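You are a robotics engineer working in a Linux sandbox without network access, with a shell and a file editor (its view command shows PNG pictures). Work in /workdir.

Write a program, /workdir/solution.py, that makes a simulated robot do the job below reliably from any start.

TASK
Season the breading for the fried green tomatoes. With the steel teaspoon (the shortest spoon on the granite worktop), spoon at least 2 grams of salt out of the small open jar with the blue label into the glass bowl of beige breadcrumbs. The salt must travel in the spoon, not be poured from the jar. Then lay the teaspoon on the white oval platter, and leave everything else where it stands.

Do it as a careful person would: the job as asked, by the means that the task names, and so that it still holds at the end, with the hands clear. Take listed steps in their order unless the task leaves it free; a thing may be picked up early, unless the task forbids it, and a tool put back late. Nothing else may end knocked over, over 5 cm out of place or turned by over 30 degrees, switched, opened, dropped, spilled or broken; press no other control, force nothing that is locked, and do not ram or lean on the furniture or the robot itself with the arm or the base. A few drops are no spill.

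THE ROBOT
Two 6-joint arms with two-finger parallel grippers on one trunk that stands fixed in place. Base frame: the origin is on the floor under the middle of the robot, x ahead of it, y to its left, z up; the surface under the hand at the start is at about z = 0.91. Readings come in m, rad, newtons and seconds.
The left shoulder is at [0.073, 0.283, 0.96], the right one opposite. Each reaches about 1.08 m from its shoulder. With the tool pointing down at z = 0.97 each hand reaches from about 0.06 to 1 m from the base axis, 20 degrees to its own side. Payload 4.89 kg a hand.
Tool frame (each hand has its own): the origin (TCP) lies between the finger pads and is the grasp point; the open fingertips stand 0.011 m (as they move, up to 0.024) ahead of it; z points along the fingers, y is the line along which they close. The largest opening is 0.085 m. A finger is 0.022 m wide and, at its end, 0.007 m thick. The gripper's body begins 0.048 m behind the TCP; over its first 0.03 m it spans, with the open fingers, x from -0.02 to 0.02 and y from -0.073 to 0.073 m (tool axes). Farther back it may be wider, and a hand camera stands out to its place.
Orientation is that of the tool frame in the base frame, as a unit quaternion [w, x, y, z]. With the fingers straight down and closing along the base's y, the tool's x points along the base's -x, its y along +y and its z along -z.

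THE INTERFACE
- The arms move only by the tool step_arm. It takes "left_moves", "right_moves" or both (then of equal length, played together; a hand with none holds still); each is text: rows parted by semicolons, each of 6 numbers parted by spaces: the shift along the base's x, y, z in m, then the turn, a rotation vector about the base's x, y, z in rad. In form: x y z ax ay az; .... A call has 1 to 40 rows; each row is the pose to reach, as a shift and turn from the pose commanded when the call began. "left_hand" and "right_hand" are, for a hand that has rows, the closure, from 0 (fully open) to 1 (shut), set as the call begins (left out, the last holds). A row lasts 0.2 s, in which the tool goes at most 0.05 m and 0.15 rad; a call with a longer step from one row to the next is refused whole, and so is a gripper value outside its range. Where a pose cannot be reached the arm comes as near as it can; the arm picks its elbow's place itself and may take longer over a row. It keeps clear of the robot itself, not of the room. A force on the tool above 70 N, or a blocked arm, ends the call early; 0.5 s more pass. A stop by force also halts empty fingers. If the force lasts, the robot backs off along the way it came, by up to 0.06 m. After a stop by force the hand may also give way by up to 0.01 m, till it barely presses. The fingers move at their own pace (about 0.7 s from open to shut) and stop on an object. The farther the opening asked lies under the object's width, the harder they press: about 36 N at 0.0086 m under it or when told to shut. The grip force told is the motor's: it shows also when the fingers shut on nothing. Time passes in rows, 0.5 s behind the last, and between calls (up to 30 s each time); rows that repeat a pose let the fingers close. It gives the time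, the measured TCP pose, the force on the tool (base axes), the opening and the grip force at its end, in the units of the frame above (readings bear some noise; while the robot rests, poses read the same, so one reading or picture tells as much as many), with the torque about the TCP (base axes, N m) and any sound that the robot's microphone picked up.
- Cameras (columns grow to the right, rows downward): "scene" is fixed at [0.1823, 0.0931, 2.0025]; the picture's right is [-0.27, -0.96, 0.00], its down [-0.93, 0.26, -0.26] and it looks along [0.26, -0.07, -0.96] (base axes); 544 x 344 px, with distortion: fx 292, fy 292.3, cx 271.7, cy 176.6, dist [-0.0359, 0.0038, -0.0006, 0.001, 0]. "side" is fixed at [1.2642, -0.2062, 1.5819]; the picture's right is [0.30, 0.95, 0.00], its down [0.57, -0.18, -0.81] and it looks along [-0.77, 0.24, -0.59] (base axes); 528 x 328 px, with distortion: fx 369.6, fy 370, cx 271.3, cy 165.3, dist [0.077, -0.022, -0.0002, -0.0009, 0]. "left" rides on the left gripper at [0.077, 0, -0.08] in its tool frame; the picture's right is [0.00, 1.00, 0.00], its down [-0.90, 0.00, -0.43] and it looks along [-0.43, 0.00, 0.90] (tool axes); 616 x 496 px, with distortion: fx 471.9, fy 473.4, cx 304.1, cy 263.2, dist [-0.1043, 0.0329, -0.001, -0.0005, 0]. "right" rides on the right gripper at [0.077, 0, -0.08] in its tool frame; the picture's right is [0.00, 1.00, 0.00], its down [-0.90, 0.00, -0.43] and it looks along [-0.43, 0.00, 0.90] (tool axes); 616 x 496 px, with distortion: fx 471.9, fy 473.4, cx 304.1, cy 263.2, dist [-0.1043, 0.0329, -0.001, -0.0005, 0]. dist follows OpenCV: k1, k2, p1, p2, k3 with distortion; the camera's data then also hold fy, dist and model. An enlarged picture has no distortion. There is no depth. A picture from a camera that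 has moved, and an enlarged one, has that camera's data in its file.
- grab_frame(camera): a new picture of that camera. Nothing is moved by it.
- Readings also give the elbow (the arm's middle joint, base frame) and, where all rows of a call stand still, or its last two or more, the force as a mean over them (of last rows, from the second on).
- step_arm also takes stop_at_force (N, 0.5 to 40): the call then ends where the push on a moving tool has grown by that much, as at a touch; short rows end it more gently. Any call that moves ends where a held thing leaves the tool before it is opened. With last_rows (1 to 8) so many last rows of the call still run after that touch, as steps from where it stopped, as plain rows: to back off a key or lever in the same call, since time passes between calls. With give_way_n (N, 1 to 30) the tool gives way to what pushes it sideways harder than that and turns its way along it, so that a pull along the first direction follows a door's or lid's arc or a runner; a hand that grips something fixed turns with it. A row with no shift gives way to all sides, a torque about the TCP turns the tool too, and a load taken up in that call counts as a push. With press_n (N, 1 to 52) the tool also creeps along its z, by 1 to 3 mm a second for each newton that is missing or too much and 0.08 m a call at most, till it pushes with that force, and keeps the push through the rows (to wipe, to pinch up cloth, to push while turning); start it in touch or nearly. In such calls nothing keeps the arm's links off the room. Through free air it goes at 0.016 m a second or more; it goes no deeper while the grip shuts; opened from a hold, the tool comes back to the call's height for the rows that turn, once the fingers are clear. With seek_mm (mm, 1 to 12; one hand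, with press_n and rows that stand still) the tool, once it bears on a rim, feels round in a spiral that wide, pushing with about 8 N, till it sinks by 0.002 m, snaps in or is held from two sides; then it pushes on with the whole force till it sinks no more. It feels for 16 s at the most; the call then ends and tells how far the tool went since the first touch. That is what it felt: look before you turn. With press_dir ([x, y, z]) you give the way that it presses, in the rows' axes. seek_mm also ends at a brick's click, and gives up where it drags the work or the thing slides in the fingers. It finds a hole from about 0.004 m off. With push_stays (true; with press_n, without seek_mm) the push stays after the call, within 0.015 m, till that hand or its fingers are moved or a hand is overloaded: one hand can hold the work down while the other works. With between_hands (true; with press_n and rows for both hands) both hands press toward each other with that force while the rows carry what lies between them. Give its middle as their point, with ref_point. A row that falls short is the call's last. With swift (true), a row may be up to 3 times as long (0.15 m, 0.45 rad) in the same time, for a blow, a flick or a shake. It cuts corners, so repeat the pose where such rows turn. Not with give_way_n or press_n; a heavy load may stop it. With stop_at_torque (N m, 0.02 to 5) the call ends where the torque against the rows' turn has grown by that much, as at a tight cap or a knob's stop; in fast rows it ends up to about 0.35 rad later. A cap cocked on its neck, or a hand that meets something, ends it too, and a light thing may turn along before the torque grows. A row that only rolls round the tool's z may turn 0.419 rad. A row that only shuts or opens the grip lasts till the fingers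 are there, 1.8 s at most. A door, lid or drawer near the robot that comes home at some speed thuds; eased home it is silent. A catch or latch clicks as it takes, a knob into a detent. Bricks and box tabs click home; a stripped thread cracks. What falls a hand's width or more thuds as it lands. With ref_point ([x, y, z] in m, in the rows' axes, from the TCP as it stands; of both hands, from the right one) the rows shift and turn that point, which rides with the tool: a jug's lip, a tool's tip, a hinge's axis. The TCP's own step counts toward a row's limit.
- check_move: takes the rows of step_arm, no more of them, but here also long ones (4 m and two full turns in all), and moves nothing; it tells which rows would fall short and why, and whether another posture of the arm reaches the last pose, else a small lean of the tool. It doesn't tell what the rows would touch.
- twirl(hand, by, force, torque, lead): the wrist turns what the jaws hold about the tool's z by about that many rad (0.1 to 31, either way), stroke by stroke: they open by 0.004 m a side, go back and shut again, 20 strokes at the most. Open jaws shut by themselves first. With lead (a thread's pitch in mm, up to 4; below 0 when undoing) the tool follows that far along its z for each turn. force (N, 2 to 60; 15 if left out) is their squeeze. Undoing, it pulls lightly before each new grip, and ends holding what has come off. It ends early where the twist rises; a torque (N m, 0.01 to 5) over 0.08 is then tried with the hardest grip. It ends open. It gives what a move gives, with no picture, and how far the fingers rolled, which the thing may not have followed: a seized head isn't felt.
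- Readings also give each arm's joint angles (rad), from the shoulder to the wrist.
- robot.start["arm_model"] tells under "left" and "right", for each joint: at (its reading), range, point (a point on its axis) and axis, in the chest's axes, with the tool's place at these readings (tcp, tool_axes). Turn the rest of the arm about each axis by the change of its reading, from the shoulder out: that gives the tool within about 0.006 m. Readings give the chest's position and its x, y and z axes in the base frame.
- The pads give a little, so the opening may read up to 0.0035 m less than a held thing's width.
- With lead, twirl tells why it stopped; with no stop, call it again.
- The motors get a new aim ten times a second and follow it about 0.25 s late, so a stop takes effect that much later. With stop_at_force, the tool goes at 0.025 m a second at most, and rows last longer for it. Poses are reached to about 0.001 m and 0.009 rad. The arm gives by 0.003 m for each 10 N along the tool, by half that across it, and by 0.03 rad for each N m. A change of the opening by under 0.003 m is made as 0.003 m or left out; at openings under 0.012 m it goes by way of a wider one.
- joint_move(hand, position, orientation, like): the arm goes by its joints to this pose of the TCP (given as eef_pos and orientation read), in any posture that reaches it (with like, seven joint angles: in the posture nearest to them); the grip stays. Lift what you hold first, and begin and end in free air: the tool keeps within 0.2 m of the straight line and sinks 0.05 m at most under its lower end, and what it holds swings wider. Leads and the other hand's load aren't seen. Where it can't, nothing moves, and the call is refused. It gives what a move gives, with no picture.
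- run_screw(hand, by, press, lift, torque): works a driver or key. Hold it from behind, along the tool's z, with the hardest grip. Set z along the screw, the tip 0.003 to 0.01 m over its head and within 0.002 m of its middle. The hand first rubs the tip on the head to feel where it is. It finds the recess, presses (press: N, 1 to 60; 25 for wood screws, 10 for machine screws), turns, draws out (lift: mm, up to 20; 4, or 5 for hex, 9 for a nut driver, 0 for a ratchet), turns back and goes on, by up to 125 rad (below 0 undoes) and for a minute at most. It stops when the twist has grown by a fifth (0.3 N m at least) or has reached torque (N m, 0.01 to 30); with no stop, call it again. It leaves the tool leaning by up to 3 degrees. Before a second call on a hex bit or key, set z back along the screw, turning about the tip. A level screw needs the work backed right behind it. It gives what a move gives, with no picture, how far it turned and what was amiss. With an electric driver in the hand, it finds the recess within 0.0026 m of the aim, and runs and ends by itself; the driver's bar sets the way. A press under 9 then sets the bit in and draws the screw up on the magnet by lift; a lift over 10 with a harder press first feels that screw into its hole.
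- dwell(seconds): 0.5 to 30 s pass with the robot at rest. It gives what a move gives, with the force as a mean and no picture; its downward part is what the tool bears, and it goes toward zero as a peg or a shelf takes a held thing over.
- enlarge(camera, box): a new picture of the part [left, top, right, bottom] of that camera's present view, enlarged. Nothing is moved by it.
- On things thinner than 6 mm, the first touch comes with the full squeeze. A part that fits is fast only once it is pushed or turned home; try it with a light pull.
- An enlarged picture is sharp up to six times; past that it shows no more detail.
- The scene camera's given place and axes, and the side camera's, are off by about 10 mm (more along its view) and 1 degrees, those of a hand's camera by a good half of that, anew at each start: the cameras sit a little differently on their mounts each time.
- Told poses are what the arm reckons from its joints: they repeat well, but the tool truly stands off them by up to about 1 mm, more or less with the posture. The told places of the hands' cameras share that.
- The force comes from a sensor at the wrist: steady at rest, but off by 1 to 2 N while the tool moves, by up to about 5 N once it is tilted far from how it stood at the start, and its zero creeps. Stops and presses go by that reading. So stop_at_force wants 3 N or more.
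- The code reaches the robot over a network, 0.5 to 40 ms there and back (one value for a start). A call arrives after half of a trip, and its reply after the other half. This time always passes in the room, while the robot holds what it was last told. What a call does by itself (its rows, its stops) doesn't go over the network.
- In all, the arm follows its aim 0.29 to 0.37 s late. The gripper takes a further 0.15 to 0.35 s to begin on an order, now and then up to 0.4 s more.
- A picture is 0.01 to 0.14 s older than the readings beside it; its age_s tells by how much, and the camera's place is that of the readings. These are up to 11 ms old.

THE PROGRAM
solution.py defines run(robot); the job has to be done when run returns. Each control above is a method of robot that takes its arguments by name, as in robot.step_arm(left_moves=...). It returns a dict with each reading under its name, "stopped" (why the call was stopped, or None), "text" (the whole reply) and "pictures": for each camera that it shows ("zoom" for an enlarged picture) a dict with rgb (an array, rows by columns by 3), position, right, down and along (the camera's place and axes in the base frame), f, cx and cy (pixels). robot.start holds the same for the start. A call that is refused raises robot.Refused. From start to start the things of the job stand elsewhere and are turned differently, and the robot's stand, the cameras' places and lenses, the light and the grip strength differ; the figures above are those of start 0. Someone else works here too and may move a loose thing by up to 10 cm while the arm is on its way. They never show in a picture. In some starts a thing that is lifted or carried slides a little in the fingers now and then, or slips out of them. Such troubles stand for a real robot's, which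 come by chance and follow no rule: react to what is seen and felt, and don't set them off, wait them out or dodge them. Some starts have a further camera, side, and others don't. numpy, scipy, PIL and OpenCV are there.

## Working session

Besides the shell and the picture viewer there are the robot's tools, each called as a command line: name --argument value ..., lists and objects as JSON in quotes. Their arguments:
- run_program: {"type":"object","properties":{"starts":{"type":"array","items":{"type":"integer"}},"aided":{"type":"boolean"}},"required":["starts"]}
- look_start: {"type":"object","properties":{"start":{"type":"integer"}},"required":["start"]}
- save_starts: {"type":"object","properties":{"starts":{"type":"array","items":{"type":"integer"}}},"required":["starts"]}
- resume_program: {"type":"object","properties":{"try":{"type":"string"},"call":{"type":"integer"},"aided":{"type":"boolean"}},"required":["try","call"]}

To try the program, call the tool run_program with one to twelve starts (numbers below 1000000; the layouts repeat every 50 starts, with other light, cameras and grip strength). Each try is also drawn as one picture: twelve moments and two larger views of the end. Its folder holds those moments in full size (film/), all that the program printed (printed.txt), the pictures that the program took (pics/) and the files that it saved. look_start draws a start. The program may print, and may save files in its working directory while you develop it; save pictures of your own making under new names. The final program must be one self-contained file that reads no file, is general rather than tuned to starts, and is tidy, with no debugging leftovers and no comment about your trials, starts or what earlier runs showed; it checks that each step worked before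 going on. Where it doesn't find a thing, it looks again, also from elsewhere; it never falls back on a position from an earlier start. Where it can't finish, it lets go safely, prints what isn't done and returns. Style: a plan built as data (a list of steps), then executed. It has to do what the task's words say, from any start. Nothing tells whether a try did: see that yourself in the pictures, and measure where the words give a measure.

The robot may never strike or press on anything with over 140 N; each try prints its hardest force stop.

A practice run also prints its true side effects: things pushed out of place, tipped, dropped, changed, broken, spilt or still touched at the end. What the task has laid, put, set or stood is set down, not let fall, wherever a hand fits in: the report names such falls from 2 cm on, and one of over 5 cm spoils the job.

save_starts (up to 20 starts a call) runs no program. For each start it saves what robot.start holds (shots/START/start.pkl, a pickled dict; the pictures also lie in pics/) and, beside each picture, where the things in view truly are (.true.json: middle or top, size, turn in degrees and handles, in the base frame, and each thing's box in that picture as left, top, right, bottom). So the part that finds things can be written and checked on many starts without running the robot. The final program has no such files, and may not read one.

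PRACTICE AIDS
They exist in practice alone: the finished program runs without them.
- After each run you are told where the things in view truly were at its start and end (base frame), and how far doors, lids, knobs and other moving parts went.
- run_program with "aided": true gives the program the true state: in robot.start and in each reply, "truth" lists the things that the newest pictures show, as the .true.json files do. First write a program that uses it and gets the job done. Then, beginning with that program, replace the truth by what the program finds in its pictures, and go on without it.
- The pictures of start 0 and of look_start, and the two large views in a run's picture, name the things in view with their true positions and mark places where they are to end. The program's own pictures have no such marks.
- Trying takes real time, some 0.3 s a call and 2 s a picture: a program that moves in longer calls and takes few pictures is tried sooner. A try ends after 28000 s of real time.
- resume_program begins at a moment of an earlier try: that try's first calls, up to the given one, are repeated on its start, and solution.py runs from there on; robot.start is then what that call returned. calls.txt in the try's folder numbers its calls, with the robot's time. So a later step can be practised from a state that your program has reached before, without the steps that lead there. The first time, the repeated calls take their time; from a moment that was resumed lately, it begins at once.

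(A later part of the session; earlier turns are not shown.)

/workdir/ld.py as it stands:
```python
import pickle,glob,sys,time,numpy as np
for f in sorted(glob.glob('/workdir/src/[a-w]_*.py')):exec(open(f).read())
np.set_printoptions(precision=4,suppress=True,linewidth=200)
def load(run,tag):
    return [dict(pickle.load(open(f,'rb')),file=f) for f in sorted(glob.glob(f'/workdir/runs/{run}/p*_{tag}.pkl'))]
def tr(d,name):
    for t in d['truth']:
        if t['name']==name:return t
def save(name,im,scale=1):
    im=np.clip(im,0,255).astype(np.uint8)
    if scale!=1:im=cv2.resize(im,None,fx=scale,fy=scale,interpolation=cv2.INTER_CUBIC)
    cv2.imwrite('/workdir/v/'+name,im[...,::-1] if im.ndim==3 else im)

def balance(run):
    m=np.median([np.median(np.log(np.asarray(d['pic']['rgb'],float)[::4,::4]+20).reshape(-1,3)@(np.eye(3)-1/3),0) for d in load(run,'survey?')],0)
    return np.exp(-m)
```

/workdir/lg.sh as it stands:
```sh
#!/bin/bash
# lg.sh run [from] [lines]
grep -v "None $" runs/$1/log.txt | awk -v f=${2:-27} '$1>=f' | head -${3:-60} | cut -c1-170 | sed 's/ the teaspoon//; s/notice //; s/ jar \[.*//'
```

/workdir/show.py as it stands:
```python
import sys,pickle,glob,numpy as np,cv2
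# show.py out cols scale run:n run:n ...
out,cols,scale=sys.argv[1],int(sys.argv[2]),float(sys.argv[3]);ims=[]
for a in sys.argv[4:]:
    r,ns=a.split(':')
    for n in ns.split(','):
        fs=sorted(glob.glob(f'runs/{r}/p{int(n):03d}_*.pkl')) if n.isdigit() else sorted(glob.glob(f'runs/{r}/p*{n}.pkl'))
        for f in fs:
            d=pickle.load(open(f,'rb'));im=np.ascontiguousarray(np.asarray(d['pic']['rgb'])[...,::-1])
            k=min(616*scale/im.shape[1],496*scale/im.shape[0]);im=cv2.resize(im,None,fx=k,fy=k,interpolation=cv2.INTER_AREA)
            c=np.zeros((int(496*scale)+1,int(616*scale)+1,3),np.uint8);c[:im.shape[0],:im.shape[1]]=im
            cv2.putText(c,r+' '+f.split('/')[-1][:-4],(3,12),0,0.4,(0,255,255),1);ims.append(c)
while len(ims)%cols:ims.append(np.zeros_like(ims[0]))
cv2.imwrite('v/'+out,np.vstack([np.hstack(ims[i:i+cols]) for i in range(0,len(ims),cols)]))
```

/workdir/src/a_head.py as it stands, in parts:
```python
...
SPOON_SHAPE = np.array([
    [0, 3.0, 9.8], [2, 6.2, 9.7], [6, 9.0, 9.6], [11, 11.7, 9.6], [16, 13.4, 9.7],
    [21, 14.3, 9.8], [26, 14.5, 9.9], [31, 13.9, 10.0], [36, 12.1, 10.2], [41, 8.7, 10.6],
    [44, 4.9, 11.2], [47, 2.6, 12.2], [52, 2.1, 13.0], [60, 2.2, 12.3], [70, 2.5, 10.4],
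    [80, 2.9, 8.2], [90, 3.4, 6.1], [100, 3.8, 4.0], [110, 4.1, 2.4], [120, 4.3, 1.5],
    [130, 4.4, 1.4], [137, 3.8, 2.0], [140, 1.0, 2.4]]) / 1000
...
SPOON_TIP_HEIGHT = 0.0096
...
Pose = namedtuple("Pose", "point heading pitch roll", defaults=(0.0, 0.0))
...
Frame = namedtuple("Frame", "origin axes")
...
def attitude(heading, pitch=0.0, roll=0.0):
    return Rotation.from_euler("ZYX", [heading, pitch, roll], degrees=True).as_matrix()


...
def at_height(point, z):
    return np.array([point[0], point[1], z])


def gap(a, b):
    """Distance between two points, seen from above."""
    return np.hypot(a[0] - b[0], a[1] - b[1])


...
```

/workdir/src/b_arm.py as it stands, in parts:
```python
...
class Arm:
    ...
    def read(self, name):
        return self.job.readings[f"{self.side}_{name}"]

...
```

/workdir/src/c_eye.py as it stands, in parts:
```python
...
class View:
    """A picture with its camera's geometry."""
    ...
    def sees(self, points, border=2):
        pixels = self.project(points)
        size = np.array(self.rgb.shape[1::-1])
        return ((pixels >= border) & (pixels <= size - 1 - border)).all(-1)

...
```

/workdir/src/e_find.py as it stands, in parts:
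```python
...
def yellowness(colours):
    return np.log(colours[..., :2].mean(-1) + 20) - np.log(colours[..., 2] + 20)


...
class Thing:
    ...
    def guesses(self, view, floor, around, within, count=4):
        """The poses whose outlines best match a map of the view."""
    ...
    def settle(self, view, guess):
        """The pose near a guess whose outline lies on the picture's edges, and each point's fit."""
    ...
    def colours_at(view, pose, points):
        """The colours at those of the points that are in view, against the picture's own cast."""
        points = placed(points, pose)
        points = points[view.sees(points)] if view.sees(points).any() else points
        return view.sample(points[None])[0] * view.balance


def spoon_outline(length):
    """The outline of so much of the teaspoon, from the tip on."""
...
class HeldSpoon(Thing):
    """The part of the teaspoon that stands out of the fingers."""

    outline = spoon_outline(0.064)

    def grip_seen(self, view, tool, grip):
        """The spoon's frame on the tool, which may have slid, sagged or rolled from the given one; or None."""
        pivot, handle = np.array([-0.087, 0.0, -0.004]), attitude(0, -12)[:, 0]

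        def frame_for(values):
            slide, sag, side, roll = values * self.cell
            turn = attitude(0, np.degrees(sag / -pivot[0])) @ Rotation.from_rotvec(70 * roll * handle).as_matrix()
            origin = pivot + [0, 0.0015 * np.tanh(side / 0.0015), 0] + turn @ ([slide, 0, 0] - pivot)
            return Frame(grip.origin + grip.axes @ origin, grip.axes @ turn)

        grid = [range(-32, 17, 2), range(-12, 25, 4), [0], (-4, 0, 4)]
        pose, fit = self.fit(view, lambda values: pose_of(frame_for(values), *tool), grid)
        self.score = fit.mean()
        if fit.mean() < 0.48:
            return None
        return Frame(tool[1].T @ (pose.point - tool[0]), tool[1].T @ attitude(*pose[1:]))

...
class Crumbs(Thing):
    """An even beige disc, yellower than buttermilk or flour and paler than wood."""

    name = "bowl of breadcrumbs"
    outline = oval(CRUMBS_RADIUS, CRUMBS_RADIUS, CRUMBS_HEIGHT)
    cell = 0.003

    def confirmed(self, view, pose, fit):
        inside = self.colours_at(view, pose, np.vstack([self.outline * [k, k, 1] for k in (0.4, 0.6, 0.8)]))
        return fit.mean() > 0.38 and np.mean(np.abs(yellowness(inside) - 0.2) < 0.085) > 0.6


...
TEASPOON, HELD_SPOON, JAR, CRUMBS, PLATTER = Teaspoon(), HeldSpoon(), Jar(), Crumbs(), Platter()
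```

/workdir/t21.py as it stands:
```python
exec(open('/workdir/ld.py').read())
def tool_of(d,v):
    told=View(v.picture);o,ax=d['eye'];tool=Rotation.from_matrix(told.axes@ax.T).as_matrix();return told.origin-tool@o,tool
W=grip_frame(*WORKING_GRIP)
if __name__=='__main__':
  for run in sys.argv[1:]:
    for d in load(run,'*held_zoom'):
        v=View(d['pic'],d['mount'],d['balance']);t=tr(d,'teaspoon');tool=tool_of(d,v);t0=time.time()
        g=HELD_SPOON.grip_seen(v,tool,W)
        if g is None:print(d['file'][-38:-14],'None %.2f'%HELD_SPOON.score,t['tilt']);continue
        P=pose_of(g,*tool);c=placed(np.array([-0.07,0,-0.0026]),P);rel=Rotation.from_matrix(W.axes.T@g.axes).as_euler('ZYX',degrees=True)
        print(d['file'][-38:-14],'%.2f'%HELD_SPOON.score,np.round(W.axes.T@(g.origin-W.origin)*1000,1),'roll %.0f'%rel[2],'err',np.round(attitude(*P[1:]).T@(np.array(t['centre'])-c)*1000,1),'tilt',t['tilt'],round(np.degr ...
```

run_program --starts '[1,3,5,6,8,9,10,11]' --aided true

```text
start 1: the program ran to its end; ended at 437 s after 321 calls; force stops 0; side effects: none; picture: runs/023_start1/film.png
truly, at the start (base frame, m): teaspoon middle [0.364, -0.13, 0.917], turned -114.0 degrees; salt jar middle [0.527, -0.102, 0.942], turned 91.0 degrees; crumb bowl middle [0.821, 0.084, 0.956], turned -90.0 degrees; serving platter middle [0.32, 0.2, 0.924], turned -90.0 degrees; salt jar cap middle [0.57, -0.25, 0.918], turned -90.0 degrees; green tomato slice middle [0.554, 0.224, 0.92], turned -168.0 degrees; green tomato slice middle [0.543, 0.144, 0.92], turned 145.0 degrees; baking tray middle [0.591, 0.174, 0.922], turned -92.0 degrees; green tomato slice middle [0.544, 0.303, 0.92], turned -121.0 degrees; paper towel middle [0.591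, 0.173, 0.914], its own corners [[0.484, 0.352, 0.915], [0.474, 0.0, 0.914], [0.698, -0.006, 0.914], [0.708, 0.346, 0.914]], 100% lying open; green tomato slice middle [0.663, 0.207, 0.92], turned 4.0 degrees; green tomato slice middle [0.55, 0.059, 0.92], turned 98.0 degrees; green tomato slice middle [0.653, 0.293, 0.92], turned 51.0 degrees; green tomato slice middle [0.666, 0.135, 0.921], turned -43.0 degrees; green tomato slice middle [0.656, 0.059, 0.92], turned -90.0 degrees; glass lid middle [0.82, -0.287, 1.093], turned -109.0 degrees
truly, at the end (base frame, m): teaspoon middle [0.384, -0.085, 0.917], turned -112.0 degrees; salt jar middle [0.528, -0.102, 0.942], turned 91.0 degrees; crumb bowl middle [0.821, 0.084, 0.956], turned -90.0 degrees; serving platter middle [0.32, 0.2, 0.924], turned -90.0 degrees; green tomato slice middle [0.55, 0.059, 0.92], turned 98.0 degrees; salt jar cap middle [0.57, -0.25, 0.918], turned -90.0 degrees; green tomato slice middle [0.543, 0.144, 0.92], turned 145.0 degrees; green tomato slice middle [0.656, 0.059, 0.92], turned -90.0 degrees; paper towel middle [0.591, 0.173, 0.914], its own corners [[0.484, 0.352, 0.915], [0.474, 0.0, 0.914], [0.698, -0.006, 0.914], [0.708, 0.346, 0.914]], 100% lying open; baking tray middle [0.591, 0.174, 0.922], turned -92.0 degrees; green tomato slice middle [0.554, 0.224, 0.92], turned -168.0 degrees; green tomato slice middle [0.666, 0.135, 0.921], turned -43.0 degrees; green tomato slice middle [0.663, 0.207, 0.92], turned 4.0 degrees; green tomato slice middle [0.544, 0.303, 0.92], turned -121.0 degrees
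STOP 45 t=71 stopped in row 5 (left hand): the held thing left the tool; the commanded pose is now the measured one [ 0.374 -0.108  1.015]
While trying to take the teaspoon: the teaspoon slipped out of the fingers.
While trying to level the teaspoon: the teaspoon is not where it was.
While trying to level the teaspoon: the teaspoon was not to be seen from close by.
While trying to level the teaspoon: the teaspoon was not to be seen from close by.
STOP 105 t=143 stopped in row 6 (left hand): the held thing left the tool; the commanded pose is now the measured one [ 0.379 -0.097  1.028]
While trying to take the teaspoon: the teaspoon slipped out of the fingers.
While trying to level the teaspoon: the teaspoon is not where it was.
STOP 141 t=181 stopped in row 5 (left hand): the held thing left the tool; the commanded pose is now the measured one [ 0.386 -0.078  1.015]
While trying to take the teaspoon: the teaspoon slipped out of the fingers.
While trying to level the teaspoon: the teaspoon is not where it was.
While trying to level the teaspoon: the teaspoon was not to be seen from close by.
While trying to level the teaspoon: the teaspoon was not to be seen from close by.
While trying to level the teaspoon: the teaspoon was not to be seen from close by.
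Giving up: could not level the teaspoon.
About 2.0 g of salt went into the breadcrumbs.
Not done: the teaspoon is not on the platter.
take level level level level take level level take level level take fill(2.1) empty put level level level level take fill(1.4) empty put

start 3: the program ran to its end; ended at 185 s after 119 calls; force stops 0; side effects: none; picture: runs/023_start3/film.png
truly, at the start (base frame, m): teaspoon middle [0.343, -0.228, 0.917], turned -166.0 degrees; salt jar middle [0.392, 0.018, 0.942], turned 169.0 degrees; crumb bowl middle [0.821, 0.134, 0.956], turned -90.0 degrees; serving platter middle [0.32, 0.25, 0.924], turned -90.0 degrees; green tomato slice middle [0.543, 0.194, 0.92], turned 145.0 degrees; green tomato slice middle [0.554, 0.274, 0.92], turned -168.0 degrees; baking tray middle [0.591, 0.224, 0.922], turned -92.0 degrees; paper towel middle [0.591, 0.223, 0.914], its own corners [[0.484, 0.402, 0.915], [0.474, 0.05, 0.914], [0.698, 0.044, 0.914], [0.708, 0.396, 0.914]], 100% lying open; green tomato slice middle [0.544, 0.353, 0.92], turned -121.0 degrees; green tomato slice middle [0.55, 0.109, 0.92], turned 98.0 degrees; green tomato slice middle [0.663, 0.257, 0.92], turned 4.0 degrees; salt jar cap middle [0.57, -0.2, 0.918], turned -90.0 degrees; green tomato slice middle [0.666, 0.185, 0.921], turned -43.0 degrees; green tomato slice middle [0.653, 0.343, 0.92], turned 51.0 degrees; green tomato slice middle [0.656, 0.109, 0.92], turned -90.0 degrees; glass lid middle [0.82, -0.237, 1.093], turned -109.0 degrees
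truly, at the end (base frame, m): teaspoon middle [0.321, 0.249, 0.923], turned 90.0 degrees; salt jar middle [0.392, 0.019, 0.942], turned 170.0 degrees; crumb bowl middle [0.821, 0.134, 0.956], turned -90.0 degrees; serving platter middle [0.32, 0.25, 0.924], turned -90.0 degrees; green tomato slice middle [0.543, 0.194, 0.92], turned 145.0 degrees; green tomato slice middle [0.554, 0.274, 0.92], turned -168.0 degrees; green tomato slice middle [0.55, 0.109, 0.92], turned 98.0 degrees; green tomato slice middle [0.544, 0.353, 0.92], turned -121.0 degrees; baking tray middle [0.591, 0.224, 0.922], turned -92.0 degrees; paper towel middle [0.591, 0.223, 0.914], its own corners [[0.484, 0.402, 0.915], [0.474, 0.05, 0.914], [0.698, 0.044, 0.914], [0.708, 0.396, 0.914]], 100% lying open
About 4.2 g of salt went into the breadcrumbs.
The teaspoon lies on the platter.
take fill(2.9) empty fill(3.2) empty lay

start 5: the program ran to its end; ended at 252 s after 180 calls; force stops 0; side effects: none; picture: runs/023_start5/film.png
truly, at the start (base frame, m): teaspoon middle [0.292, -0.09, 0.917], turned 36.0 degrees; salt jar middle [0.433, 0.028, 0.942], turned -99.0 degrees; crumb bowl middle [0.821, 0.184, 0.956], turned -90.0 degrees; serving platter middle [0.32, 0.3, 0.924], turned -90.0 degrees; salt jar cap middle [0.57, -0.15, 0.918], turned -90.0 degrees; glass lid middle [0.82, -0.187, 1.093], turned -109.0 degrees; electric skillet middle [0.818, -0.181, 0.992], turned -90.0 degrees; green tomato slice middle [0.543, 0.244, 0.92], turned 145.0 degrees; green tomato slice middle [0.554, 0.324, 0.92], turned -168.0 degrees; baking tray middle [0.591, 0.274, 0.922], turned -92.0 degrees; paper towel middle [0.591, 0.273, 0.914], its own corners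 [[0.484, 0.452, 0.915], [0.474, 0.1, 0.914], [0.698, 0.094, 0.914], [0.708, 0.446, 0.914]], 100% lying open; bamboo board middle [0.795, -0.193, 0.919], turned -90.0 degrees; green tomato slice middle [0.544, 0.403, 0.92], turned -121.0 degrees; green tomato slice middle [0.55, 0.159, 0.92], turned 98.0 degrees; green tomato slice middle [0.663, 0.307, 0.92], turned 4.0 degrees; green tomato slice middle [0.666, 0.235, 0.921], turned -43.0 degrees
truly, at the end (base frame, m): teaspoon middle [0.32, 0.299, 0.923], turned 89.0 degrees; salt jar middle [0.433, 0.029, 0.942], turned -99.0 degrees; crumb bowl middle [0.821, 0.184, 0.956], turned -90.0 degrees; serving platter middle [0.32, 0.3, 0.924], turned -90.0 degrees; green tomato slice middle [0.543, 0.244, 0.92], turned 145.0 degrees; green tomato slice middle [0.554, 0.324, 0.92], turned -168.0 degrees; green tomato slice middle [0.55, 0.159, 0.92], turned 98.0 degrees; green tomato slice middle [0.544, 0.403, 0.92], turned -121.0 degrees; baking tray middle [0.591, 0.274, 0.922], turned -92.0 degrees; paper towel middle [0.591, 0.273, 0.914], its own corners [[0.484, 0.452, 0.915], [0.474, 0.1, 0.914], [0.698, 0.094, 0.914], [0.708, 0.446, 0.914]], 100% lying open
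STOP 42 t=72 stopped in row 5 (left hand): the held thing left the tool; the commanded pose is now the measured one [ 0.272 -0.104  1.01 ]
While trying to take the teaspoon: the teaspoon slipped out of the fingers.
STOP 75 t=107 stopped in row 5 (left hand): the held thing left the tool; the commanded pose is now the measured one [ 0.267 -0.108  1.015]
While trying to take the teaspoon: the teaspoon slipped out of the fingers.
About 3.5 g of salt went into the breadcrumbs.
The teaspoon lies on the platter.
take level take level take fill(3.0) empty fill(2.4) empty lay

start 6: the program ran to its end; ended at 187 s after 117 calls; force stops 0; side effects: none; picture: runs/023_start6/film.png
truly, at the start (base frame, m): teaspoon middle [0.291, -0.216, 0.917], turned -109.0 degrees; salt jar middle [0.433, -0.059, 0.942], turned -134.0 degrees; crumb bowl middle [0.821, 0.134, 0.956], turned -90.0 degrees; serving platter middle [0.32, 0.25, 0.924], turned -90.0 degrees; green tomato slice middle [0.653, 0.343, 0.92], turned 51.0 degrees; green tomato slice middle [0.663, 0.257, 0.92], turned 4.0 degrees; green tomato slice middle [0.554, 0.274, 0.92], turned -168.0 degrees; green tomato slice middle [0.544, 0.353, 0.92], turned -121.0 degrees; baking tray middle [0.591, 0.224, 0.922], turned -92.0 degrees; paper towel middle [0.591, 0.223, 0.914], its own corners [[0.484, 0.402, 0.915], [0.474, 0.05, 0.914], [0.698, 0.044, 0.914], [0.708, 0.396, 0.914]], 100% lying open; green tomato slice middle [0.666, 0.185, 0.921], turned -43.0 degrees; green tomato slice middle [0.543, 0.194, 0.92], turned 145.0 degrees; buttermilk bowl middle [0.822, 0.329, 0.949], turned -90.0 degrees; green tomato slice middle [0.656, 0.11, 0.92], turned -90.0 degrees; flour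 bowl middle [0.71, 0.55, 0.963], turned -90.0 degrees; hot sauce cap middle [0.918, 0.225, 1.077], turned -52.0 degrees
truly, at the end (base frame, m): teaspoon middle [0.319, 0.248, 0.923], turned 90.0 degrees; salt jar middle [0.433, -0.059, 0.942], turned -134.0 degrees; crumb bowl middle [0.821, 0.134, 0.956], turned -90.0 degrees; serving platter middle [0.32, 0.25, 0.924], turned -90.0 degrees; green tomato slice middle [0.543, 0.194, 0.92], turned 145.0 degrees; green tomato slice middle [0.554, 0.274, 0.92], turned -168.0 degrees; green tomato slice middle [0.55, 0.109, 0.92], turned 98.0 degrees; green tomato slice middle [0.544, 0.353, 0.92], turned -121.0 degrees; baking tray middle [0.591, 0.224, 0.922], turned -92.0 degrees; paper towel middle [0.591, 0.223, 0.914], its own corners [[0.484, 0.402, 0.915], [0.474, 0.05, 0.914], [0.698, 0.044, 0.914], [0.708, 0.396, 0.914]], 100% lying open
About 4.2 g of salt went into the breadcrumbs.
The teaspoon lies on the platter.
take fill(2.6) empty fill(3.1) empty lay

start 8: the program ran to its end; ended at 370 s after 275 calls; force stops 0; side effects: none; picture: runs/023_start8/film.png
truly, at the start (base frame, m): teaspoon middle [0.385, -0.065, 0.917], turned -1.0 degrees; salt jar middle [0.433, 0.013, 0.942], turned -160.0 degrees; crumb bowl middle [0.821, 0.184, 0.956], turned -90.0 degrees; serving platter middle [0.32, 0.3, 0.924], turned -90.0 degrees; green tomato slice middle [0.543, 0.244, 0.92], turned 145.0 degrees; green tomato slice middle [0.554, 0.324, 0.92], turned -168.0 degrees; baking tray middle [0.591, 0.274, 0.922], turned -92.0 degrees; paper towel middle [0.591, 0.273, 0.914], its own corners [[0.484, 0.452, 0.915], [0.474, 0.1, 0.914], [0.698, 0.094, 0.914], [0.708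, 0.446, 0.914]], 100% lying open; green tomato slice middle [0.544, 0.403, 0.92], turned -121.0 degrees; green tomato slice middle [0.55, 0.159, 0.92], turned 98.0 degrees; green tomato slice middle [0.663, 0.307, 0.92], turned 4.0 degrees; green tomato slice middle [0.666, 0.235, 0.921], turned -43.0 degrees; green tomato slice middle [0.653, 0.393, 0.92], turned 51.0 degrees; green tomato slice middle [0.656, 0.16, 0.92], turned -90.0 degrees; salt jar cap middle [0.57, -0.15, 0.918], turned -90.0 degrees; buttermilk bowl middle [0.822, 0.379, 0.949], turned -90.0 degrees
truly, at the end (base frame, m): teaspoon middle [0.385, -0.065, 0.917], turned -2.0 degrees; salt jar middle [0.433, 0.013, 0.942], turned -160.0 degrees; crumb bowl middle [0.821, 0.184, 0.956], turned -90.0 degrees; serving platter middle [0.32, 0.3, 0.924], turned -90.0 degrees; salt jar cap middle [0.57, -0.15, 0.918], turned -90.0 degrees
While trying to level the teaspoon: the teaspoon was not to be seen from close by.
While trying to level the teaspoon: the teaspoon was not to be seen from close by.
While trying to level the teaspoon: the teaspoon was not to be seen from close by.
While trying to level the teaspoon: the teaspoon was not to be seen from close by.
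While trying to level the teaspoon: the teaspoon was not to be seen from close by.
While trying to level the teaspoon: the teaspoon was not to be seen from close by.
While trying to level the teaspoon: the teaspoon was not to be seen from close by.
While trying to level the teaspoon: the teaspoon was not to be seen from close by.
While trying to level the teaspoon: the teaspoon was not to be seen from close by.
While trying to level the teaspoon: the teaspoon was not to be seen from close by.
While trying to level the teaspoon: the teaspoon was not to be seen from close by.
While trying to level the teaspoon: the teaspoon was not to be seen from close by.
Giving up: could not level the teaspoon.
About 2.4 g of salt went into the breadcrumbs.
Not done: the teaspoon is not on the platter.
take fill(2.6) empty put level level level level level level level level level level level level

start 9: the program ran to its end; ended at 307 s after 231 calls; force stops 0; side effects: none; picture: runs/023_start9/film.png
truly, at the start (base frame, m): teaspoon middle [0.297, -0.046, 0.917], turned -5.0 degrees; salt jar middle [0.465, 0.009, 0.942], turned 7.0 degrees; crumb bowl middle [0.821, 0.184, 0.956], turned -90.0 degrees; serving platter middle [0.29, 0.25, 0.924], turned 86.0 degrees; salt jar cap middle [0.57, -0.15, 0.918], turned -90.0 degrees; green tomato slice middle [0.543, 0.244, 0.92], turned 145.0 degrees; green tomato slice middle [0.554, 0.324, 0.92], turned -168.0 degrees; green tomato slice middle [0.544, 0.403, 0.92], turned -121.0 degrees; baking tray middle [0.591, 0.274, 0.922], turned -92.0 degrees; green tomato slice middle [0.55, 0.159, 0.92], turned 98.0 degrees; paper towel middle [0.591, 0.273, 0.914], its own corners [[0.484, 0.452,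 0.915], [0.474, 0.1, 0.914], [0.698, 0.094, 0.914], [0.708, 0.446, 0.914]], 100% lying open; glass lid middle [0.82, -0.187, 1.093], turned -109.0 degrees; green tomato slice middle [0.663, 0.307, 0.92], turned 4.0 degrees; green tomato slice middle [0.653, 0.393, 0.92], turned 51.0 degrees; green tomato slice middle [0.666, 0.235, 0.921], turned -43.0 degrees; green tomato slice middle [0.656, 0.16, 0.92], turned -90.0 degrees
truly, at the end (base frame, m): teaspoon middle [0.289, 0.25, 0.923], turned 86.0 degrees; salt jar middle [0.465, 0.009, 0.942], turned 7.0 degrees; crumb bowl middle [0.821, 0.184, 0.956], turned -90.0 degrees; serving platter middle [0.29, 0.25, 0.924], turned 86.0 degrees; green tomato slice middle [0.543, 0.244, 0.92], turned 145.0 degrees; green tomato slice middle [0.55, 0.159, 0.92], turned 98.0 degrees; green tomato slice middle [0.554, 0.324, 0.92], turned -168.0 degrees
STOP 45 t=74 stopped in row 5 (left hand): the held thing left the tool; the commanded pose is now the measured one [ 0.273 -0.044  1.008]
While trying to take the teaspoon: the teaspoon slipped out of the fingers.
While trying to fill the teaspoon with salt: the teaspoon has shifted in the fingers.
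STOP 153 t=206 stopped in row 4 (left hand): the held thing left the tool; the commanded pose is now the measured one [ 0.264 -0.044  0.999]
While trying to take the teaspoon: the teaspoon slipped out of the fingers.
About 4.6 g of salt went into the breadcrumbs.
The teaspoon lies on the platter.
take level take fill(3.0) empty fill(0.0) put level take level take fill(2.3) empty lay

start 10: the program ran to its end; ended at 180 s after 118 calls; force stops 0; side effects: none; picture: runs/023_start10/film.png
truly, at the start (base frame, m): teaspoon middle [0.322, -0.219, 0.917], turned -15.0 degrees; salt jar middle [0.487, -0.041, 0.942], turned -118.0 degrees; crumb bowl middle [0.821, 0.134, 0.956], turned -90.0 degrees; serving platter middle [0.32, 0.25, 0.924], turned -90.0 degrees; green tomato slice middle [0.554, 0.274, 0.92], turned -168.0 degrees; green tomato slice middle [0.543, 0.194, 0.92], turned 145.0 degrees; salt jar cap middle [0.57, -0.2, 0.918], turned -90.0 degrees; green tomato slice middle [0.544, 0.353, 0.92], turned -121.0 degrees; baking tray middle [0.591, 0.224, 0.922], turned -92.0 degrees; paper towel middle [0.591, 0.223, 0.914], its own corners [[0.484, 0.402, 0.915], [0.474, 0.05, 0.914], [0.698, 0.044, 0.914], [0.708, 0.396, 0.914]], 100% lying open; green tomato slice middle [0.55, 0.109, 0.92], turned 98.0 degrees; green tomato slice middle [0.663, 0.257, 0.92], turned 4.0 degrees; green tomato slice middle [0.653, 0.343, 0.92], turned 51.0 degrees; glass lid middle [0.82, -0.237, 1.093], turned -109.0 degrees; green tomato slice middle [0.666, 0.185, 0.921], turned -43.0 degrees; green tomato slice middle [0.656, 0.109, 0.92], turned -90.0 degrees
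truly, at the end (base frame, m): teaspoon middle [0.32, 0.249, 0.923], turned 90.0 degrees; salt jar middle [0.488, -0.039, 0.942], turned -118.0 degrees; crumb bowl middle [0.821, 0.134, 0.956], turned -90.0 degrees; serving platter middle [0.32, 0.25, 0.924], turned -90.0 degrees; green tomato slice middle [0.543, 0.194, 0.92], turned 145.0 degrees; green tomato slice middle [0.554, 0.274, 0.92], turned -168.0 degrees; green tomato slice middle [0.55, 0.109, 0.92], turned 98.0 degrees; green tomato slice middle [0.544, 0.353, 0.92], turned -121.0 degrees; baking tray middle [0.591, 0.224, 0.922], turned -92.0 degrees; paper towel middle [0.591, 0.223, 0.914], its own corners [[0.484, 0.402, 0.915], [0.474, 0.05, 0.914], [0.698, 0.044, 0.914], [0.708, 0.396, 0.914]], 100% lying open
About 3.8 g of salt went into the breadcrumbs.
The teaspoon lies on the platter.
take fill(2.4) empty fill(3.2) empty lay

start 11: the program ran to its end; ended at 157 s after 112 calls; force stops 0; side effects: teaspoon is still touched; picture: runs/023_start11/film.png
truly, at the start (base frame, m): teaspoon middle [0.307, -0.093, 0.917], turned -86.0 degrees; salt jar middle [0.382, 0.009, 0.942], turned 15.0 degrees; crumb bowl middle [0.821, 0.134, 0.956], turned -90.0 degrees; serving platter middle [0.32, 0.25, 0.924], turned -90.0 degrees; green tomato slice middle [0.554, 0.274, 0.92], turned -168.0 degrees; salt jar cap middle [0.57, -0.2, 0.918], turned -90.0 degrees; green tomato slice middle [0.544, 0.353, 0.92], turned -121.0 degrees; green tomato slice middle [0.543, 0.194, 0.92], turned 145.0 degrees; baking tray middle [0.591, 0.224, 0.922], turned -92.0 degrees; paper towel middle [0.591, 0.223, 0.914], its own corners [[0.484, 0.402, 0.915], [0.474, 0.05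, 0.914], [0.698, 0.044, 0.914], [0.708, 0.396, 0.914]], 100% lying open; green tomato slice middle [0.663, 0.257, 0.92], turned 4.0 degrees; green tomato slice middle [0.653, 0.343, 0.92], turned 51.0 degrees; green tomato slice middle [0.666, 0.185, 0.921], turned -43.0 degrees; green tomato slice middle [0.55, 0.109, 0.92], turned 98.0 degrees; green tomato slice middle [0.656, 0.11, 0.92], turned -90.0 degrees; glass lid middle [0.82, -0.237, 1.093], turned -109.0 degrees
truly, at the end (base frame, m): teaspoon middle [0.308, -0.086, 1.035], turned -87.0 degrees; salt jar middle [0.382, 0.01, 0.942], turned 15.0 degrees; crumb bowl middle [0.821, 0.134, 0.956], turned -90.0 degrees; serving platter middle [0.32, 0.25, 0.924], turned -90.0 degrees; salt jar cap middle [0.57, -0.2, 0.918], turned -90.0 degrees; green tomato slice middle [0.55, 0.109, 0.92], turned 98.0 degrees; green tomato slice middle [0.543, 0.194, 0.92], turned 145.0 degrees; green tomato slice middle [0.656, 0.11, 0.92], turned -90.0 degrees; paper towel middle [0.591, 0.223, 0.914], its own corners [[0.484, 0.402, 0.915], [0.474, 0.05, 0.914], [0.698, 0.044, 0.914], [0.708, 0.396, 0.914]], 100% lying open; baking tray middle [0.591, 0.224, 0.922], turned -92.0 degrees
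While trying to put the teaspoon down for a new grip: the left arm finds no free way.
While trying to put the teaspoon down for a new grip: the left arm finds no free way.
While trying to put the teaspoon down for a new grip: the left arm finds no free way.
While trying to put the teaspoon down for a new grip: the left arm finds no free way.
While trying to put the teaspoon down for a new grip: the left arm finds no free way.
While trying to put the teaspoon down for a new grip: the left arm finds no free way.
Giving up: could not put the teaspoon down for a new grip.
Could not put spoon back: the left arm finds no free way.
About 3.2 g of salt went into the breadcrumbs.
Not done: the teaspoon is not on the platter.
take fill(2.9) empty put put put put put put
```

```bash
cd /workdir && for s in 1 5 9 8 11; do echo "## $s"; cut -d' ' -f1-5 runs/023_start$s/w.txt | awk '{printf "%s:%s:%s:%s/%s ", $1,$2,substr($3,1,4),$4*1000,int($5)} END{print ""}' | cut -c1-900; grep -E "held" runs/023_start$s/log.txt | cut -c1-62; done; ./lg.sh 023_start11 75 12; ./lg.sh 023_start1 36 14
```

```text
## 1
45:t=71.0:take:0/22 105:t=142.6:take:0/22 141:t=181.1:take:0/22 177:t=220.6:take:7.1/28 180:t=225.0:fill:7.1/27 181:t=229.0:fill:7.1/28 183:t=230.6:fill:7.1/28 187:t=236.1:fill:7.1/28 189:t=241.7:fill:7.1/28 190:t=247.1:fill:7.1/27 192:t=248.8:fill:6.8/27 195:t=250.3:empt:6.8/27 197:t=254.5:empt:6.8/28 199:t=255.8:empt:6.8/27 203:t=262.7:empt:6.8/27 205:t=267.3:empt:6.8/27 208:t=272.9:put_:6.8/27 209:t=277.9:put_:6.8/27 211:t=280.1:put_:6.8/26 213:t=283.7:put_:6.8/27 282:t=370.7:take:7.1/27 285:t=374.9:fill:7.1/28 286:t=378.8:fill:7.1/27 288:t=380.2:fill:7.1/27 292:t=385.8:fill:7.1/27 294:t=391.4:fill:7.1/27 295:t=396.9:fill:7.1/27 297:t=398.5:fill:7.1/27 300:t=400.1:empt:7.1/28 302:t=404.5:empt:7.1/27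 304:t=405.7:empt:7.1/27 308:t=412.8:empt:6.8/27 310:t=417.5:empt:6.8/27 313:t=422.8:put_:6.5/26 314:t=427.9:put_:6.5/26 316:t=430.1:put_:6.5/27 318:t=433.5:put_:6.5/27 
178 held [ 0.7 -0.1 -4.3] score 0.72 g 0.47 w 0.0071 28.1 err 
185 held [ 0.7 -0.1 -7.3] score 0.66 g 0.43 w 0.0071 28.1 err 
193 held [ -5.4   0.2 -10.8] score 0.64 g 2.12 w 0.0068 27.5 e
201 held [ -5.6   0.3 -10.7] score 0.74 g 1.63 w 0.0068 27.5 e
206 held [-11.1   0.3 -12.3] score 0.90 g 0.21 w 0.0068 27.6 e
283 held [ 1.3  0.1 -2.6] score 0.75 g 0.54 w 0.0071 27.3 err 
290 held [ 1.4  0.4 -4.9] score 0.73 g 0.73 w 0.0071 27.5 err 
298 held [-1.9  0.4 -8.7] score 0.68 g 1.36 w 0.0071 27.9 err 
306 held [-2.1  0.3 -8.6] score 0.79 g 0.75 w 0.0071 27.6 err 
311 held [ -7.2   0.3 -13.1] score 0.90 g 0.17 w 0.0068 27.4 e
## 5
42:t=71.6:take:0/31 75:t=107.2:take:0/32 108:t=144.0:take:7.2/41 111:t=146.2:fill:7.2/41 113:t=147.7:fill:7.2/41 117:t=153.3:fill:7.2/41 119:t=159.1:fill:7.2/41 120:t=164.6:fill:7.2/41 122:t=166.3:fill:7.2/42 125:t=167.9:empt:7.2/41 127:t=172.7:empt:7.2/41 129:t=174.0:empt:7.2/42 133:t=181.1:empt:7.2/41 135:t=185.8:empt:7.2/42 138:t=190.3:fill:7.2/41 140:t=192.0:fill:7.2/41 144:t=197.7:fill:7.2/41 146:t=203.2:fill:7.2/41 147:t=208.8:fill:7.2/42 149:t=210.5:fill:7.2/41 152:t=212.1:empt:7.2/41 154:t=217.4:empt:7.2/41 156:t=218.8:empt:7.2/41 160:t=225.8:empt:6.7/41 162:t=230.5:empt:6.7/41 165:t=234.5:lay_:6.7/41 167:t=235.9:lay_:6.7/41 171:t=239.9:lay_:6.7/40 173:t=243.4:lay_:6.7/41 
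109 held [ 0.6  0.4 -2.5] score 0.83 g 0.41 w 0.0072 41.7 err 
115 held [ 0.5  0.5 -2.1] score 0.85 g 0.57 w 0.0072 41.9 err 
123 held [ 0.4  0.6 -1.3] score 0.57 g 2.99 w 0.0072 42.3 err 
131 held [ 0.4  0.7 -1.8] score 0.74 g 2.75 w 0.0072 42.2 err 
136 held [ 0.6  0.7 -2.4] score 0.88 g 0.28 w 0.0072 42.0 err 
142 held [-2.2  0.3 -5. ] score 0.87 g 1.05 w 0.0072 41.7 err 
150 held [-2.2  0.3 -4.7] score 0.69 g 2.41 w 0.0072 41.3 err 
158 held [-2.2  0.4 -5. ] score 0.74 g 1.30 w 0.0072 41.2 err 
163 held [-6.3  0.3 -7.2] score 0.90 g 0.27 w 0.0067 41.0 err 
169 held [-6.5  0.2 -7.2] score 0.91 g 0.81 w 0.0067 41.3 err 
## 9
45:t=73.5:take:0/16 78:t=109.9:take:7.3/21 81:t=113.3:fill:7.3/21 83:t=114.8:fill:7.3/22 87:t=120.5:fill:7.3/21 89:t=126.2:fill:7.3/21 90:t=131.7:fill:7.3/22 92:t=133.3:fill:7.3/22 95:t=134.9:empt:7.3/22 97:t=139.6:empt:7.3/21 99:t=140.8:empt:7.3/21 103:t=147.8:empt:7.3/21 105:t=152.5:empt:7.3/21 108:t=156.9:fill:6.8/20 110:t=158.6:fill:6.8/20 114:t=160.2:put_:6.8/21 116:t=164.8:put_:6.5/21 118:t=167.1:put_:6.5/21 120:t=170.3:put_:6.5/21 153:t=206.3:take:0/17 186:t=241.3:take:7.3/22 189:t=246.2:fill:7.3/22 191:t=247.7:fill:7.3/22 195:t=253.5:fill:7.3/21 197:t=259.2:fill:7.3/22 198:t=264.6:fill:7.3/21 200:t=266.3:fill:7.3/21 203:t=267.9:empt:7.3/21 205:t=273.2:empt:7.3/21 207:t=274.4:empt:7.3/21 211:t=281.4:empt:7.3/21 213:t=286.1:empt:7.3/22 216:t=290.3:lay_:7.3/21 218:t=291.5:lay_:7.3/21 222:t=295.6:lay_:7.3/21 224:t=299.3:lay_:7.3/21 
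79 held [ 0.6 -1.  -2.4] score 0.80 g 0.29 w 0.0073 21.7 err [
85 held [ 0.3 -0.8 -1.9] score 0.87 g 0.43 w 0.0073 22.2 err [
93 held [ 0.3 -0.1 -2.9] score 0.62 g 3.03 w 0.0073 22.0 err [
101 held [-1.8  0.1 -7.6] score 0.73 g 3.08 w 0.0073 21.6 err 
106 held [-3.4  0.2 -8.4] score 0.84 g 0.16 w 0.0073 21.6 err 
112 held [-12.8  -0.1 -19.5] score 0.86 g 0.97 w 0.0068 20.9 e
187 held [ 0.2  0.1 -2.2] score 0.77 g 0.29 w 0.0073 22.0 err 
193 held [-0.2 -0.  -1.4] score 0.85 g 0.89 w 0.0073 22.0 err 
201 held [-0.2 -0.  -1.5] score 0.67 g 2.28 w 0.0073 21.3 err 
209 held [-2.9  0.2 -6.2] score 0.77 g 1.91 w 0.0073 21.8 err 
214 held [-2.8  0.2 -6.4] score 0.82 g 0.18 w 0.0073 22.0 err 
220 held [-3.   0.1 -6.3] score 0.86 g 0.56 w 0.0073 21.7 err 
## 8
43:t=71.2:take:7.2/27 46:t=74.5:fill:7.2/27 48:t=76.2:fill:7.2/28 52:t=81.7:fill:7.2/27 54:t=87.5:fill:7.2/27 55:t=92.9:fill:7.2/27 57:t=94.6:fill:7.2/28 60:t=96.2:empt:7.2/27 62:t=101.0:empt:7.2/27 64:t=102.2:empt:7.2/27 68:t=109.3:empt:6.8/27 70:t=114.0:empt:6.4/26 73:t=117.6:put_:6.4/27 75:t=119.9:put_:6.4/27 77:t=123.4:put_:6.4/26 
44 held [-0.1 -0.  -1.9] score 0.77 g 0.23 w 0.0072 27.7 err [
50 held [-0.  -0.2 -2. ] score 0.84 g 0.43 w 0.0072 28.0 err [
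58 held [-0.8 -0.  -6.7] score 0.49 g 2.59 w 0.0072 28.1 err [
66 held [-3.6  0.2 -9.5] score 0.73 g 2.60 w 0.0072 27.2 err [
71 held [-13.2   0.2 -12.2] score 0.91 g 0.16 w 0.0064 26.6 er
## 11
45:t=72.4:take:7.2/22 48:t=77.0:fill:7.2/22 49:t=81.2:fill:7.2/22 51:t=82.7:fill:7.2/21 55:t=88.3:fill:7.2/22 57:t=93.7:fill:7.2/21 58:t=99.2:fill:7.2/22 60:t=100.8:fill:7.2/21 63:t=102.3:empt:7.2/22 65:t=107.4:empt:6.8/21 67:t=108.6:empt:6.8/21 70:t=111.2:empt:6.8/21 73:t=112.7:empt:6.8/21 76:t=115.8:empt:6.8/21 78:t=117.0:empt:6.8/21 81:t=119.5:empt:6.5/20 84:t=121.1:empt:6.5/21 87:t=124.2:empt:6.1/21 89:t=125.4:empt:6.1/20 93:t=131.9:empt:6.1/20 95:t=136.5:empt:6.1/21 98:t=141.2:put_:6.1/20 99:t=145.4:put_:5.7/19 100:t=149.6:put_:5.7/19 102:t=150.9:put_:5.7/20 104:t=152.1:put_:5.7/20 106:t=153.4:put_:5.7/20 108:t=154.7:put_:5.7/20 110:t=155.9:put_:5.7/19 112:t=157.2:put_:5.7/20 
46 held [ 0.4 -0.6 -0.9] score 0.82 g 0.48 w 0.0072 22.1 err [
53 held [ -2.7   0.7 -10.2] score 0.81 g 0.38 w 0.0072 21.5 er
61 held [ -2.7   0.7 -10.1] score 0.63 g 2.90 w 0.0072 21.4 er
91 held [-27.5   0.2 -35.7] score 0.67 g 3.69 w 0.0061 20.3 er
96 held [-30.1   0.1 -33.5] score 0.54 g 0.52 w 0.0061 21.0 er
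85 bowl of breadcrumbs ([0.821, 0.137, 0.911], 0) [-0.3, 2.9]
90 bowl of breadcrumbs ([0.822, 0.136, 0.911], 0) [1.0, 1.7]
91 held [-27.5   0.2 -35.7] score 0.67 g 3.69 w 0.0061 20.3 err [ 0.3 -0.3 -6.4] tilt 9 vs 16.4
96 held [-30.1   0.1 -33.5] score 0.54 g 0.52 w 0.0061 21.0 err [ 0.9 -0.1 -6.7] tilt 14 vs -8.6
96 == put down for a new grip t=136
100 !! Trouble('the left arm finds no free way')
100 == put down for a new grip t=150
102 !! Trouble('the left arm finds no free way')
102 == put down for a new grip t=151
104 !! Trouble('the left arm finds no free way')
104 == put down for a new grip t=152
106 !! Trouble('the left arm finds no free way')
36 teaspoon ([0.336, -0.194, 0.919], 246) [-0.3, -0.1, 0.3, 'tilt', 0, 0]
45 !! Dropped('the teaspoon slipped out of the fingers')
45 == level t=71
50 salt jar ([0.527, -0.101, 0.909], 0) [-0.3, 0.7]
51 teaspoon ([0.344, -0.184, 0.919], 247) [0.1, 0.0, 0.7, 'tilt', 13, -21]
51 !! Trouble('the teaspoon is not where it was')
51 == level t=74
54 salt jar ([0.526, -0.102, 0.909], 0) [-0.5, 0.4]
54 teaspoon ([0.344, -0.185, 0.919], 247) [0.1, -0.3, 0.8, 'tilt', 13, -18]
63 teaspoon ([0.344, -0.184, 0.919], 246) [-0.2, 0.5, 0.4, 'tilt', 13, -17]
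63 !! Trouble('the teaspoon was not to be seen from close by')
63 == level t=88
66 salt jar ([0.527, -0.102, 0.909], 0) [-0.4, 0.5]
66 teaspoon ([0.345, -0.185, 0.919], 247) [0.3, -0.2, 0.8, 'tilt', 13, -20]
```

```bash
cd /workdir && grep -h "bowl of" runs/023_start11/log.txt runs/017_start19/log.txt | cut -c1-90| tail -12; python3 show.py a.png 4 0.6 023_start11:68,74,79,91 017_start19:86,91 023_start8:66 023_start1:306; python3 - <<'E'
exec(open('/workdir/ld.py').read())
for run in sorted(glob.glob('runs/023*')+glob.glob('runs/017*')):
    o=[]
    for d in load(run[5:],'empty_spoon'):
        v=View(d['pic'],d['mount'],d['balance']);t=tr(d,'crumb bowl');p,f=CRUMBS.settle(v,Pose(at_height(t['centre'],.91),0))
        ins=CRUMBS.colours_at(v,p,np.vstack([CRUMBS.outline*[k,k,1] for k in (.4,.6,.8)]));y=yellowness(ins)
        o.append('%.2f/%.2f/%.2f'%(f.mean(),np.median(y),np.mean(np.abs(y-.2)<.085)))
    print(run[5:],*o)
E
```

```text
74 notice bowl of breadcrumbs ([0.821, 0.136, 0.911], 0) [-0.4, 2.0]
79 notice bowl of breadcrumbs None 
82 notice bowl of breadcrumbs None 
85 notice bowl of breadcrumbs ([0.821, 0.137, 0.911], 0) [-0.3, 2.9]
90 notice bowl of breadcrumbs ([0.822, 0.136, 0.911], 0) [1.0, 1.7]
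9 notice bowl of breadcrumbs None 
12 notice bowl of breadcrumbs ([0.879, 0.08, 0.91], 0) [7.6, -3.7]
88 notice bowl of breadcrumbs None 
88 notice bowl of breadcrumbs None 
91 notice bowl of breadcrumbs ([0.871, 0.085, 0.911], 0) [0.3, 1.4]
96 notice bowl of breadcrumbs ([0.871, 0.085, 0.911], 0) [-0.1, 1.4]
121 notice bowl of breadcrumbs ([0.871, 0.085, 0.911], 0) [-0.1, 1.2]
017_start19 0.38/0.18/0.81 0.68/0.18/1.00 0.42/0.18/0.79 0.40/0.18/0.82
017_start4 0.45/0.19/0.78 0.48/0.19/0.82 0.44/0.19/0.85
017_start7 0.47/0.19/0.80 0.40/0.19/0.98 0.43/0.19/0.78
023_start1 0.39/0.17/0.79 0.39/0.17/0.85
023_start10 0.42/0.19/0.79 0.40/0.19/0.78
023_start11 0.35/0.20/0.74 0.22/0.19/0.78 0.42/0.19/0.72 0.30/0.19/0.74 0.25/0.18/0.71 0.46/0.18/0.68 0.40/0.19/0.85
023_start3 0.46/0.18/0.78 0.42/0.18/0.78
023_start5 0.44/0.18/0.78 0.39/0.18/0.82
023_start6 0.45/0.19/0.79 0.43/0.18/0.81
023_start8 0.45/0.18/0.77
023_start9 0.40/0.18/0.75 0.46/0.18/0.78
```

View /workdir/v/a.png

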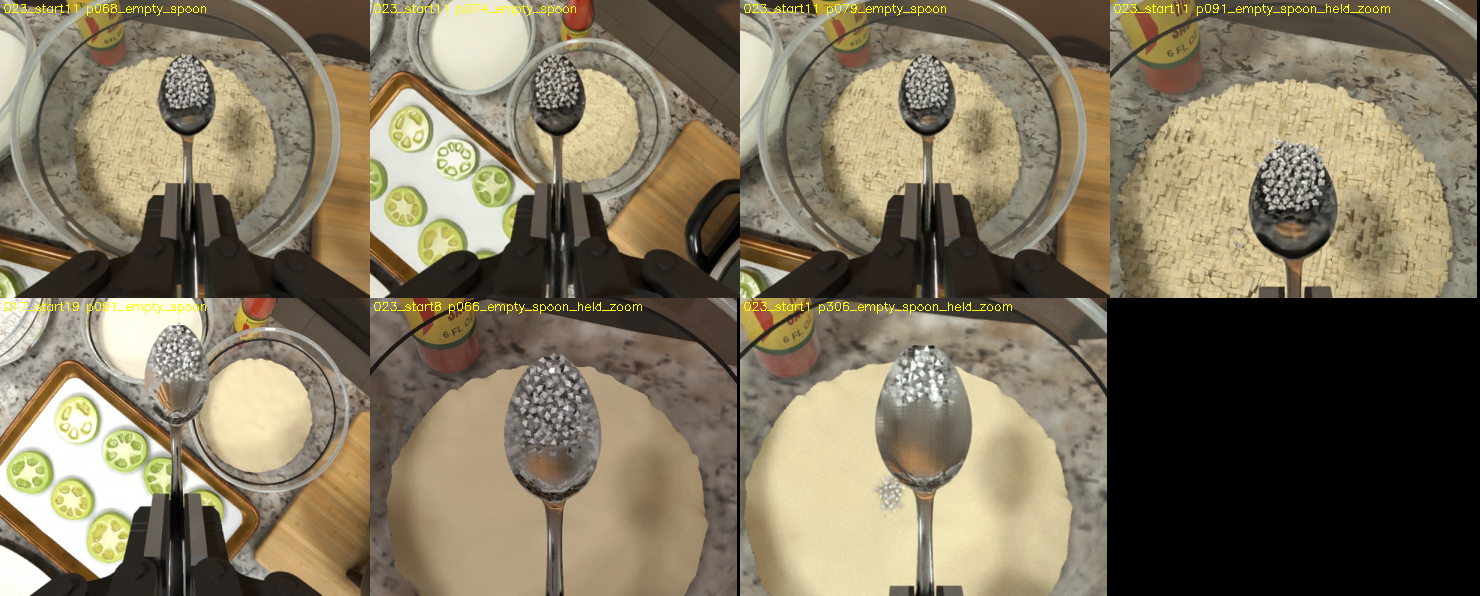

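```bash
cd /workdir && cat > t23.py <<'E'
exec(open('/workdir/ld.py').read())
for trait,faint in ((lightness,0.02),(yellowness,0.01),(yellowness,0.006)):
    CRUMBS.trait=trait;CRUMBS.faint=faint;T={'survey':[],'empty_spoon':[]};F=[];err=[]
    for run in sorted(glob.glob('runs/023*')+glob.glob('runs/017*')+glob.glob('runs/022*')):
        for tag in T:
            for d in load(run[5:],tag)[:4]:
                v=View(d['pic'],d['mount'],d['balance']);t=tr(d,'crumb bowl');c=at_height(t['centre'],.91);best=0
                for g in CRUMBS.guesses(v,.91,None,.45):
                    p,f=CRUMBS.settle(v,g)
                    ins=CRUMBS.colours_at(v,p,np.vstack([CRUMBS.outline*[k,k,1] for k in (.4,.6,.8)]));y=np.mean(np.abs(yellowness(ins)-.2)<.085)
                    if gap(p.point,c)<0.02:
                        if f.mean()>best:best=f.mean();e=gap(p.point,c)
                    elif y>0.5:F.append((round(float(f.mean()),2),round(float(y),2)))
                if v.sees(c+CRUMBS.outline).mean()>0.8:
                    T[tag].append(round(float(best),2))
                    if best and tag!='survey':err.append(e)
    print(trait.__name__,faint,{k:sorted(x)[:6] for k,x in T.items()},'false',sorted(F)[-5:],'err %.4f'%max(err))
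E
python3 t23.py
```

```text
lightness 0.02 {'survey': [0.42, 0.43, 0.44, 0.48, 0.48, 0.52], 'empty_spoon': [0.0, 0.3, 0.35, 0.37, 0.39, 0.39]} false [(0.33, 0.91), (0.33, 0.91), (0.33, 0.91), (0.34, 0.62), (0.34, 0.89)] err 0.0030
yellowness 0.01 {'survey': [0.37, 0.42, 0.42, 0.44, 0.45, 0.46], 'empty_spoon': [0.35, 0.45, 0.47, 0.5, 0.51, 0.52]} false [(0.26, 0.51), (0.29, 0.53), (0.3, 0.51), (0.31, 0.55)] err 0.0029
yellowness 0.006 {'survey': [0.44, 0.55, 0.56, 0.57, 0.6, 0.61], 'empty_spoon': [0.41, 0.55, 0.58, 0.59, 0.59, 0.59]} false [(0.33, 0.51), (0.34, 0.55), (0.35, 0.51), (0.36, 0.53)] err 0.0030
```

```bash
cd /workdir && python3 - <<'E'
def sub(p,a,b):
    s=open(p).read();assert s.count(a)==1,(p,a,s.count(a));open(p,'w').write(s.replace(a,b))
p='src/e_find.py'
sub(p,'''    cell = 0.003

    def confirmed''','''    cell, faint, trait = 0.003, 0.006, staticmethod(yellowness)

    def confirmed''')
sub(p,'fit.mean() > 0.38 and','fit.mean() > 0.37 and')
s=open(p).read()
a=s.index('        pivot, handle = ');b=s.index('        grid = [range(-32')
s=s[:a]+'''        def on_handle(distance):
            height = np.interp(distance, SPOON_SHAPE[:, 0], SPOON_SHAPE[:, 2]) - SPOON_TIP_HEIGHT - 0.001
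            return np.array([-distance, 0.0, height])

        def frame_for(values):
            slide, sag, side, roll = values * self.cell
            about_handle = Rotation.from_rotvec(70 * roll * attitude(0, -12)[:, 0]).as_matrix()
            turn = attitude(0, np.degrees(sag / self.HELD_AT)) @ about_handle
            pinched = on_handle(self.HELD_AT) + [0, 0.0015 * np.tanh(side / 0.0015), 0]
            return Frame(grip.origin + grip.axes @ (pinched - turn @ on_handle(self.HELD_AT + slide)), grip.axes @ turn)

'''+s[b:]
s=s.replace("grid = [range(-32, 17, 2), range(-12, 25, 4), [0], (-4, 0, 4)]","grid = [range(-34, 11, 2), range(-8, 45, 4), [0], (-4, 0, 4)]")
s=s.replace('''    outline = spoon_outline(0.064)
''','''    outline = spoon_outline(0.064)
    HELD_AT = 0.087     # from the tip to the middle of what the pads touch
''')
open(p,'w').write(s)
E
python3 t21.py 023_start11 023_start8 017_start4 023_start9| awk '{print}' | grep -vE "\[ ?-?[0-2]\.[0-9]? " | cut -c1-130
```

```text
7_start4/p049_fill_spoon None 0.44 10
7_start4/p074_fill_spoon None 0.46 10
7_start4/p139_fill_spoon None 0.43 10
```

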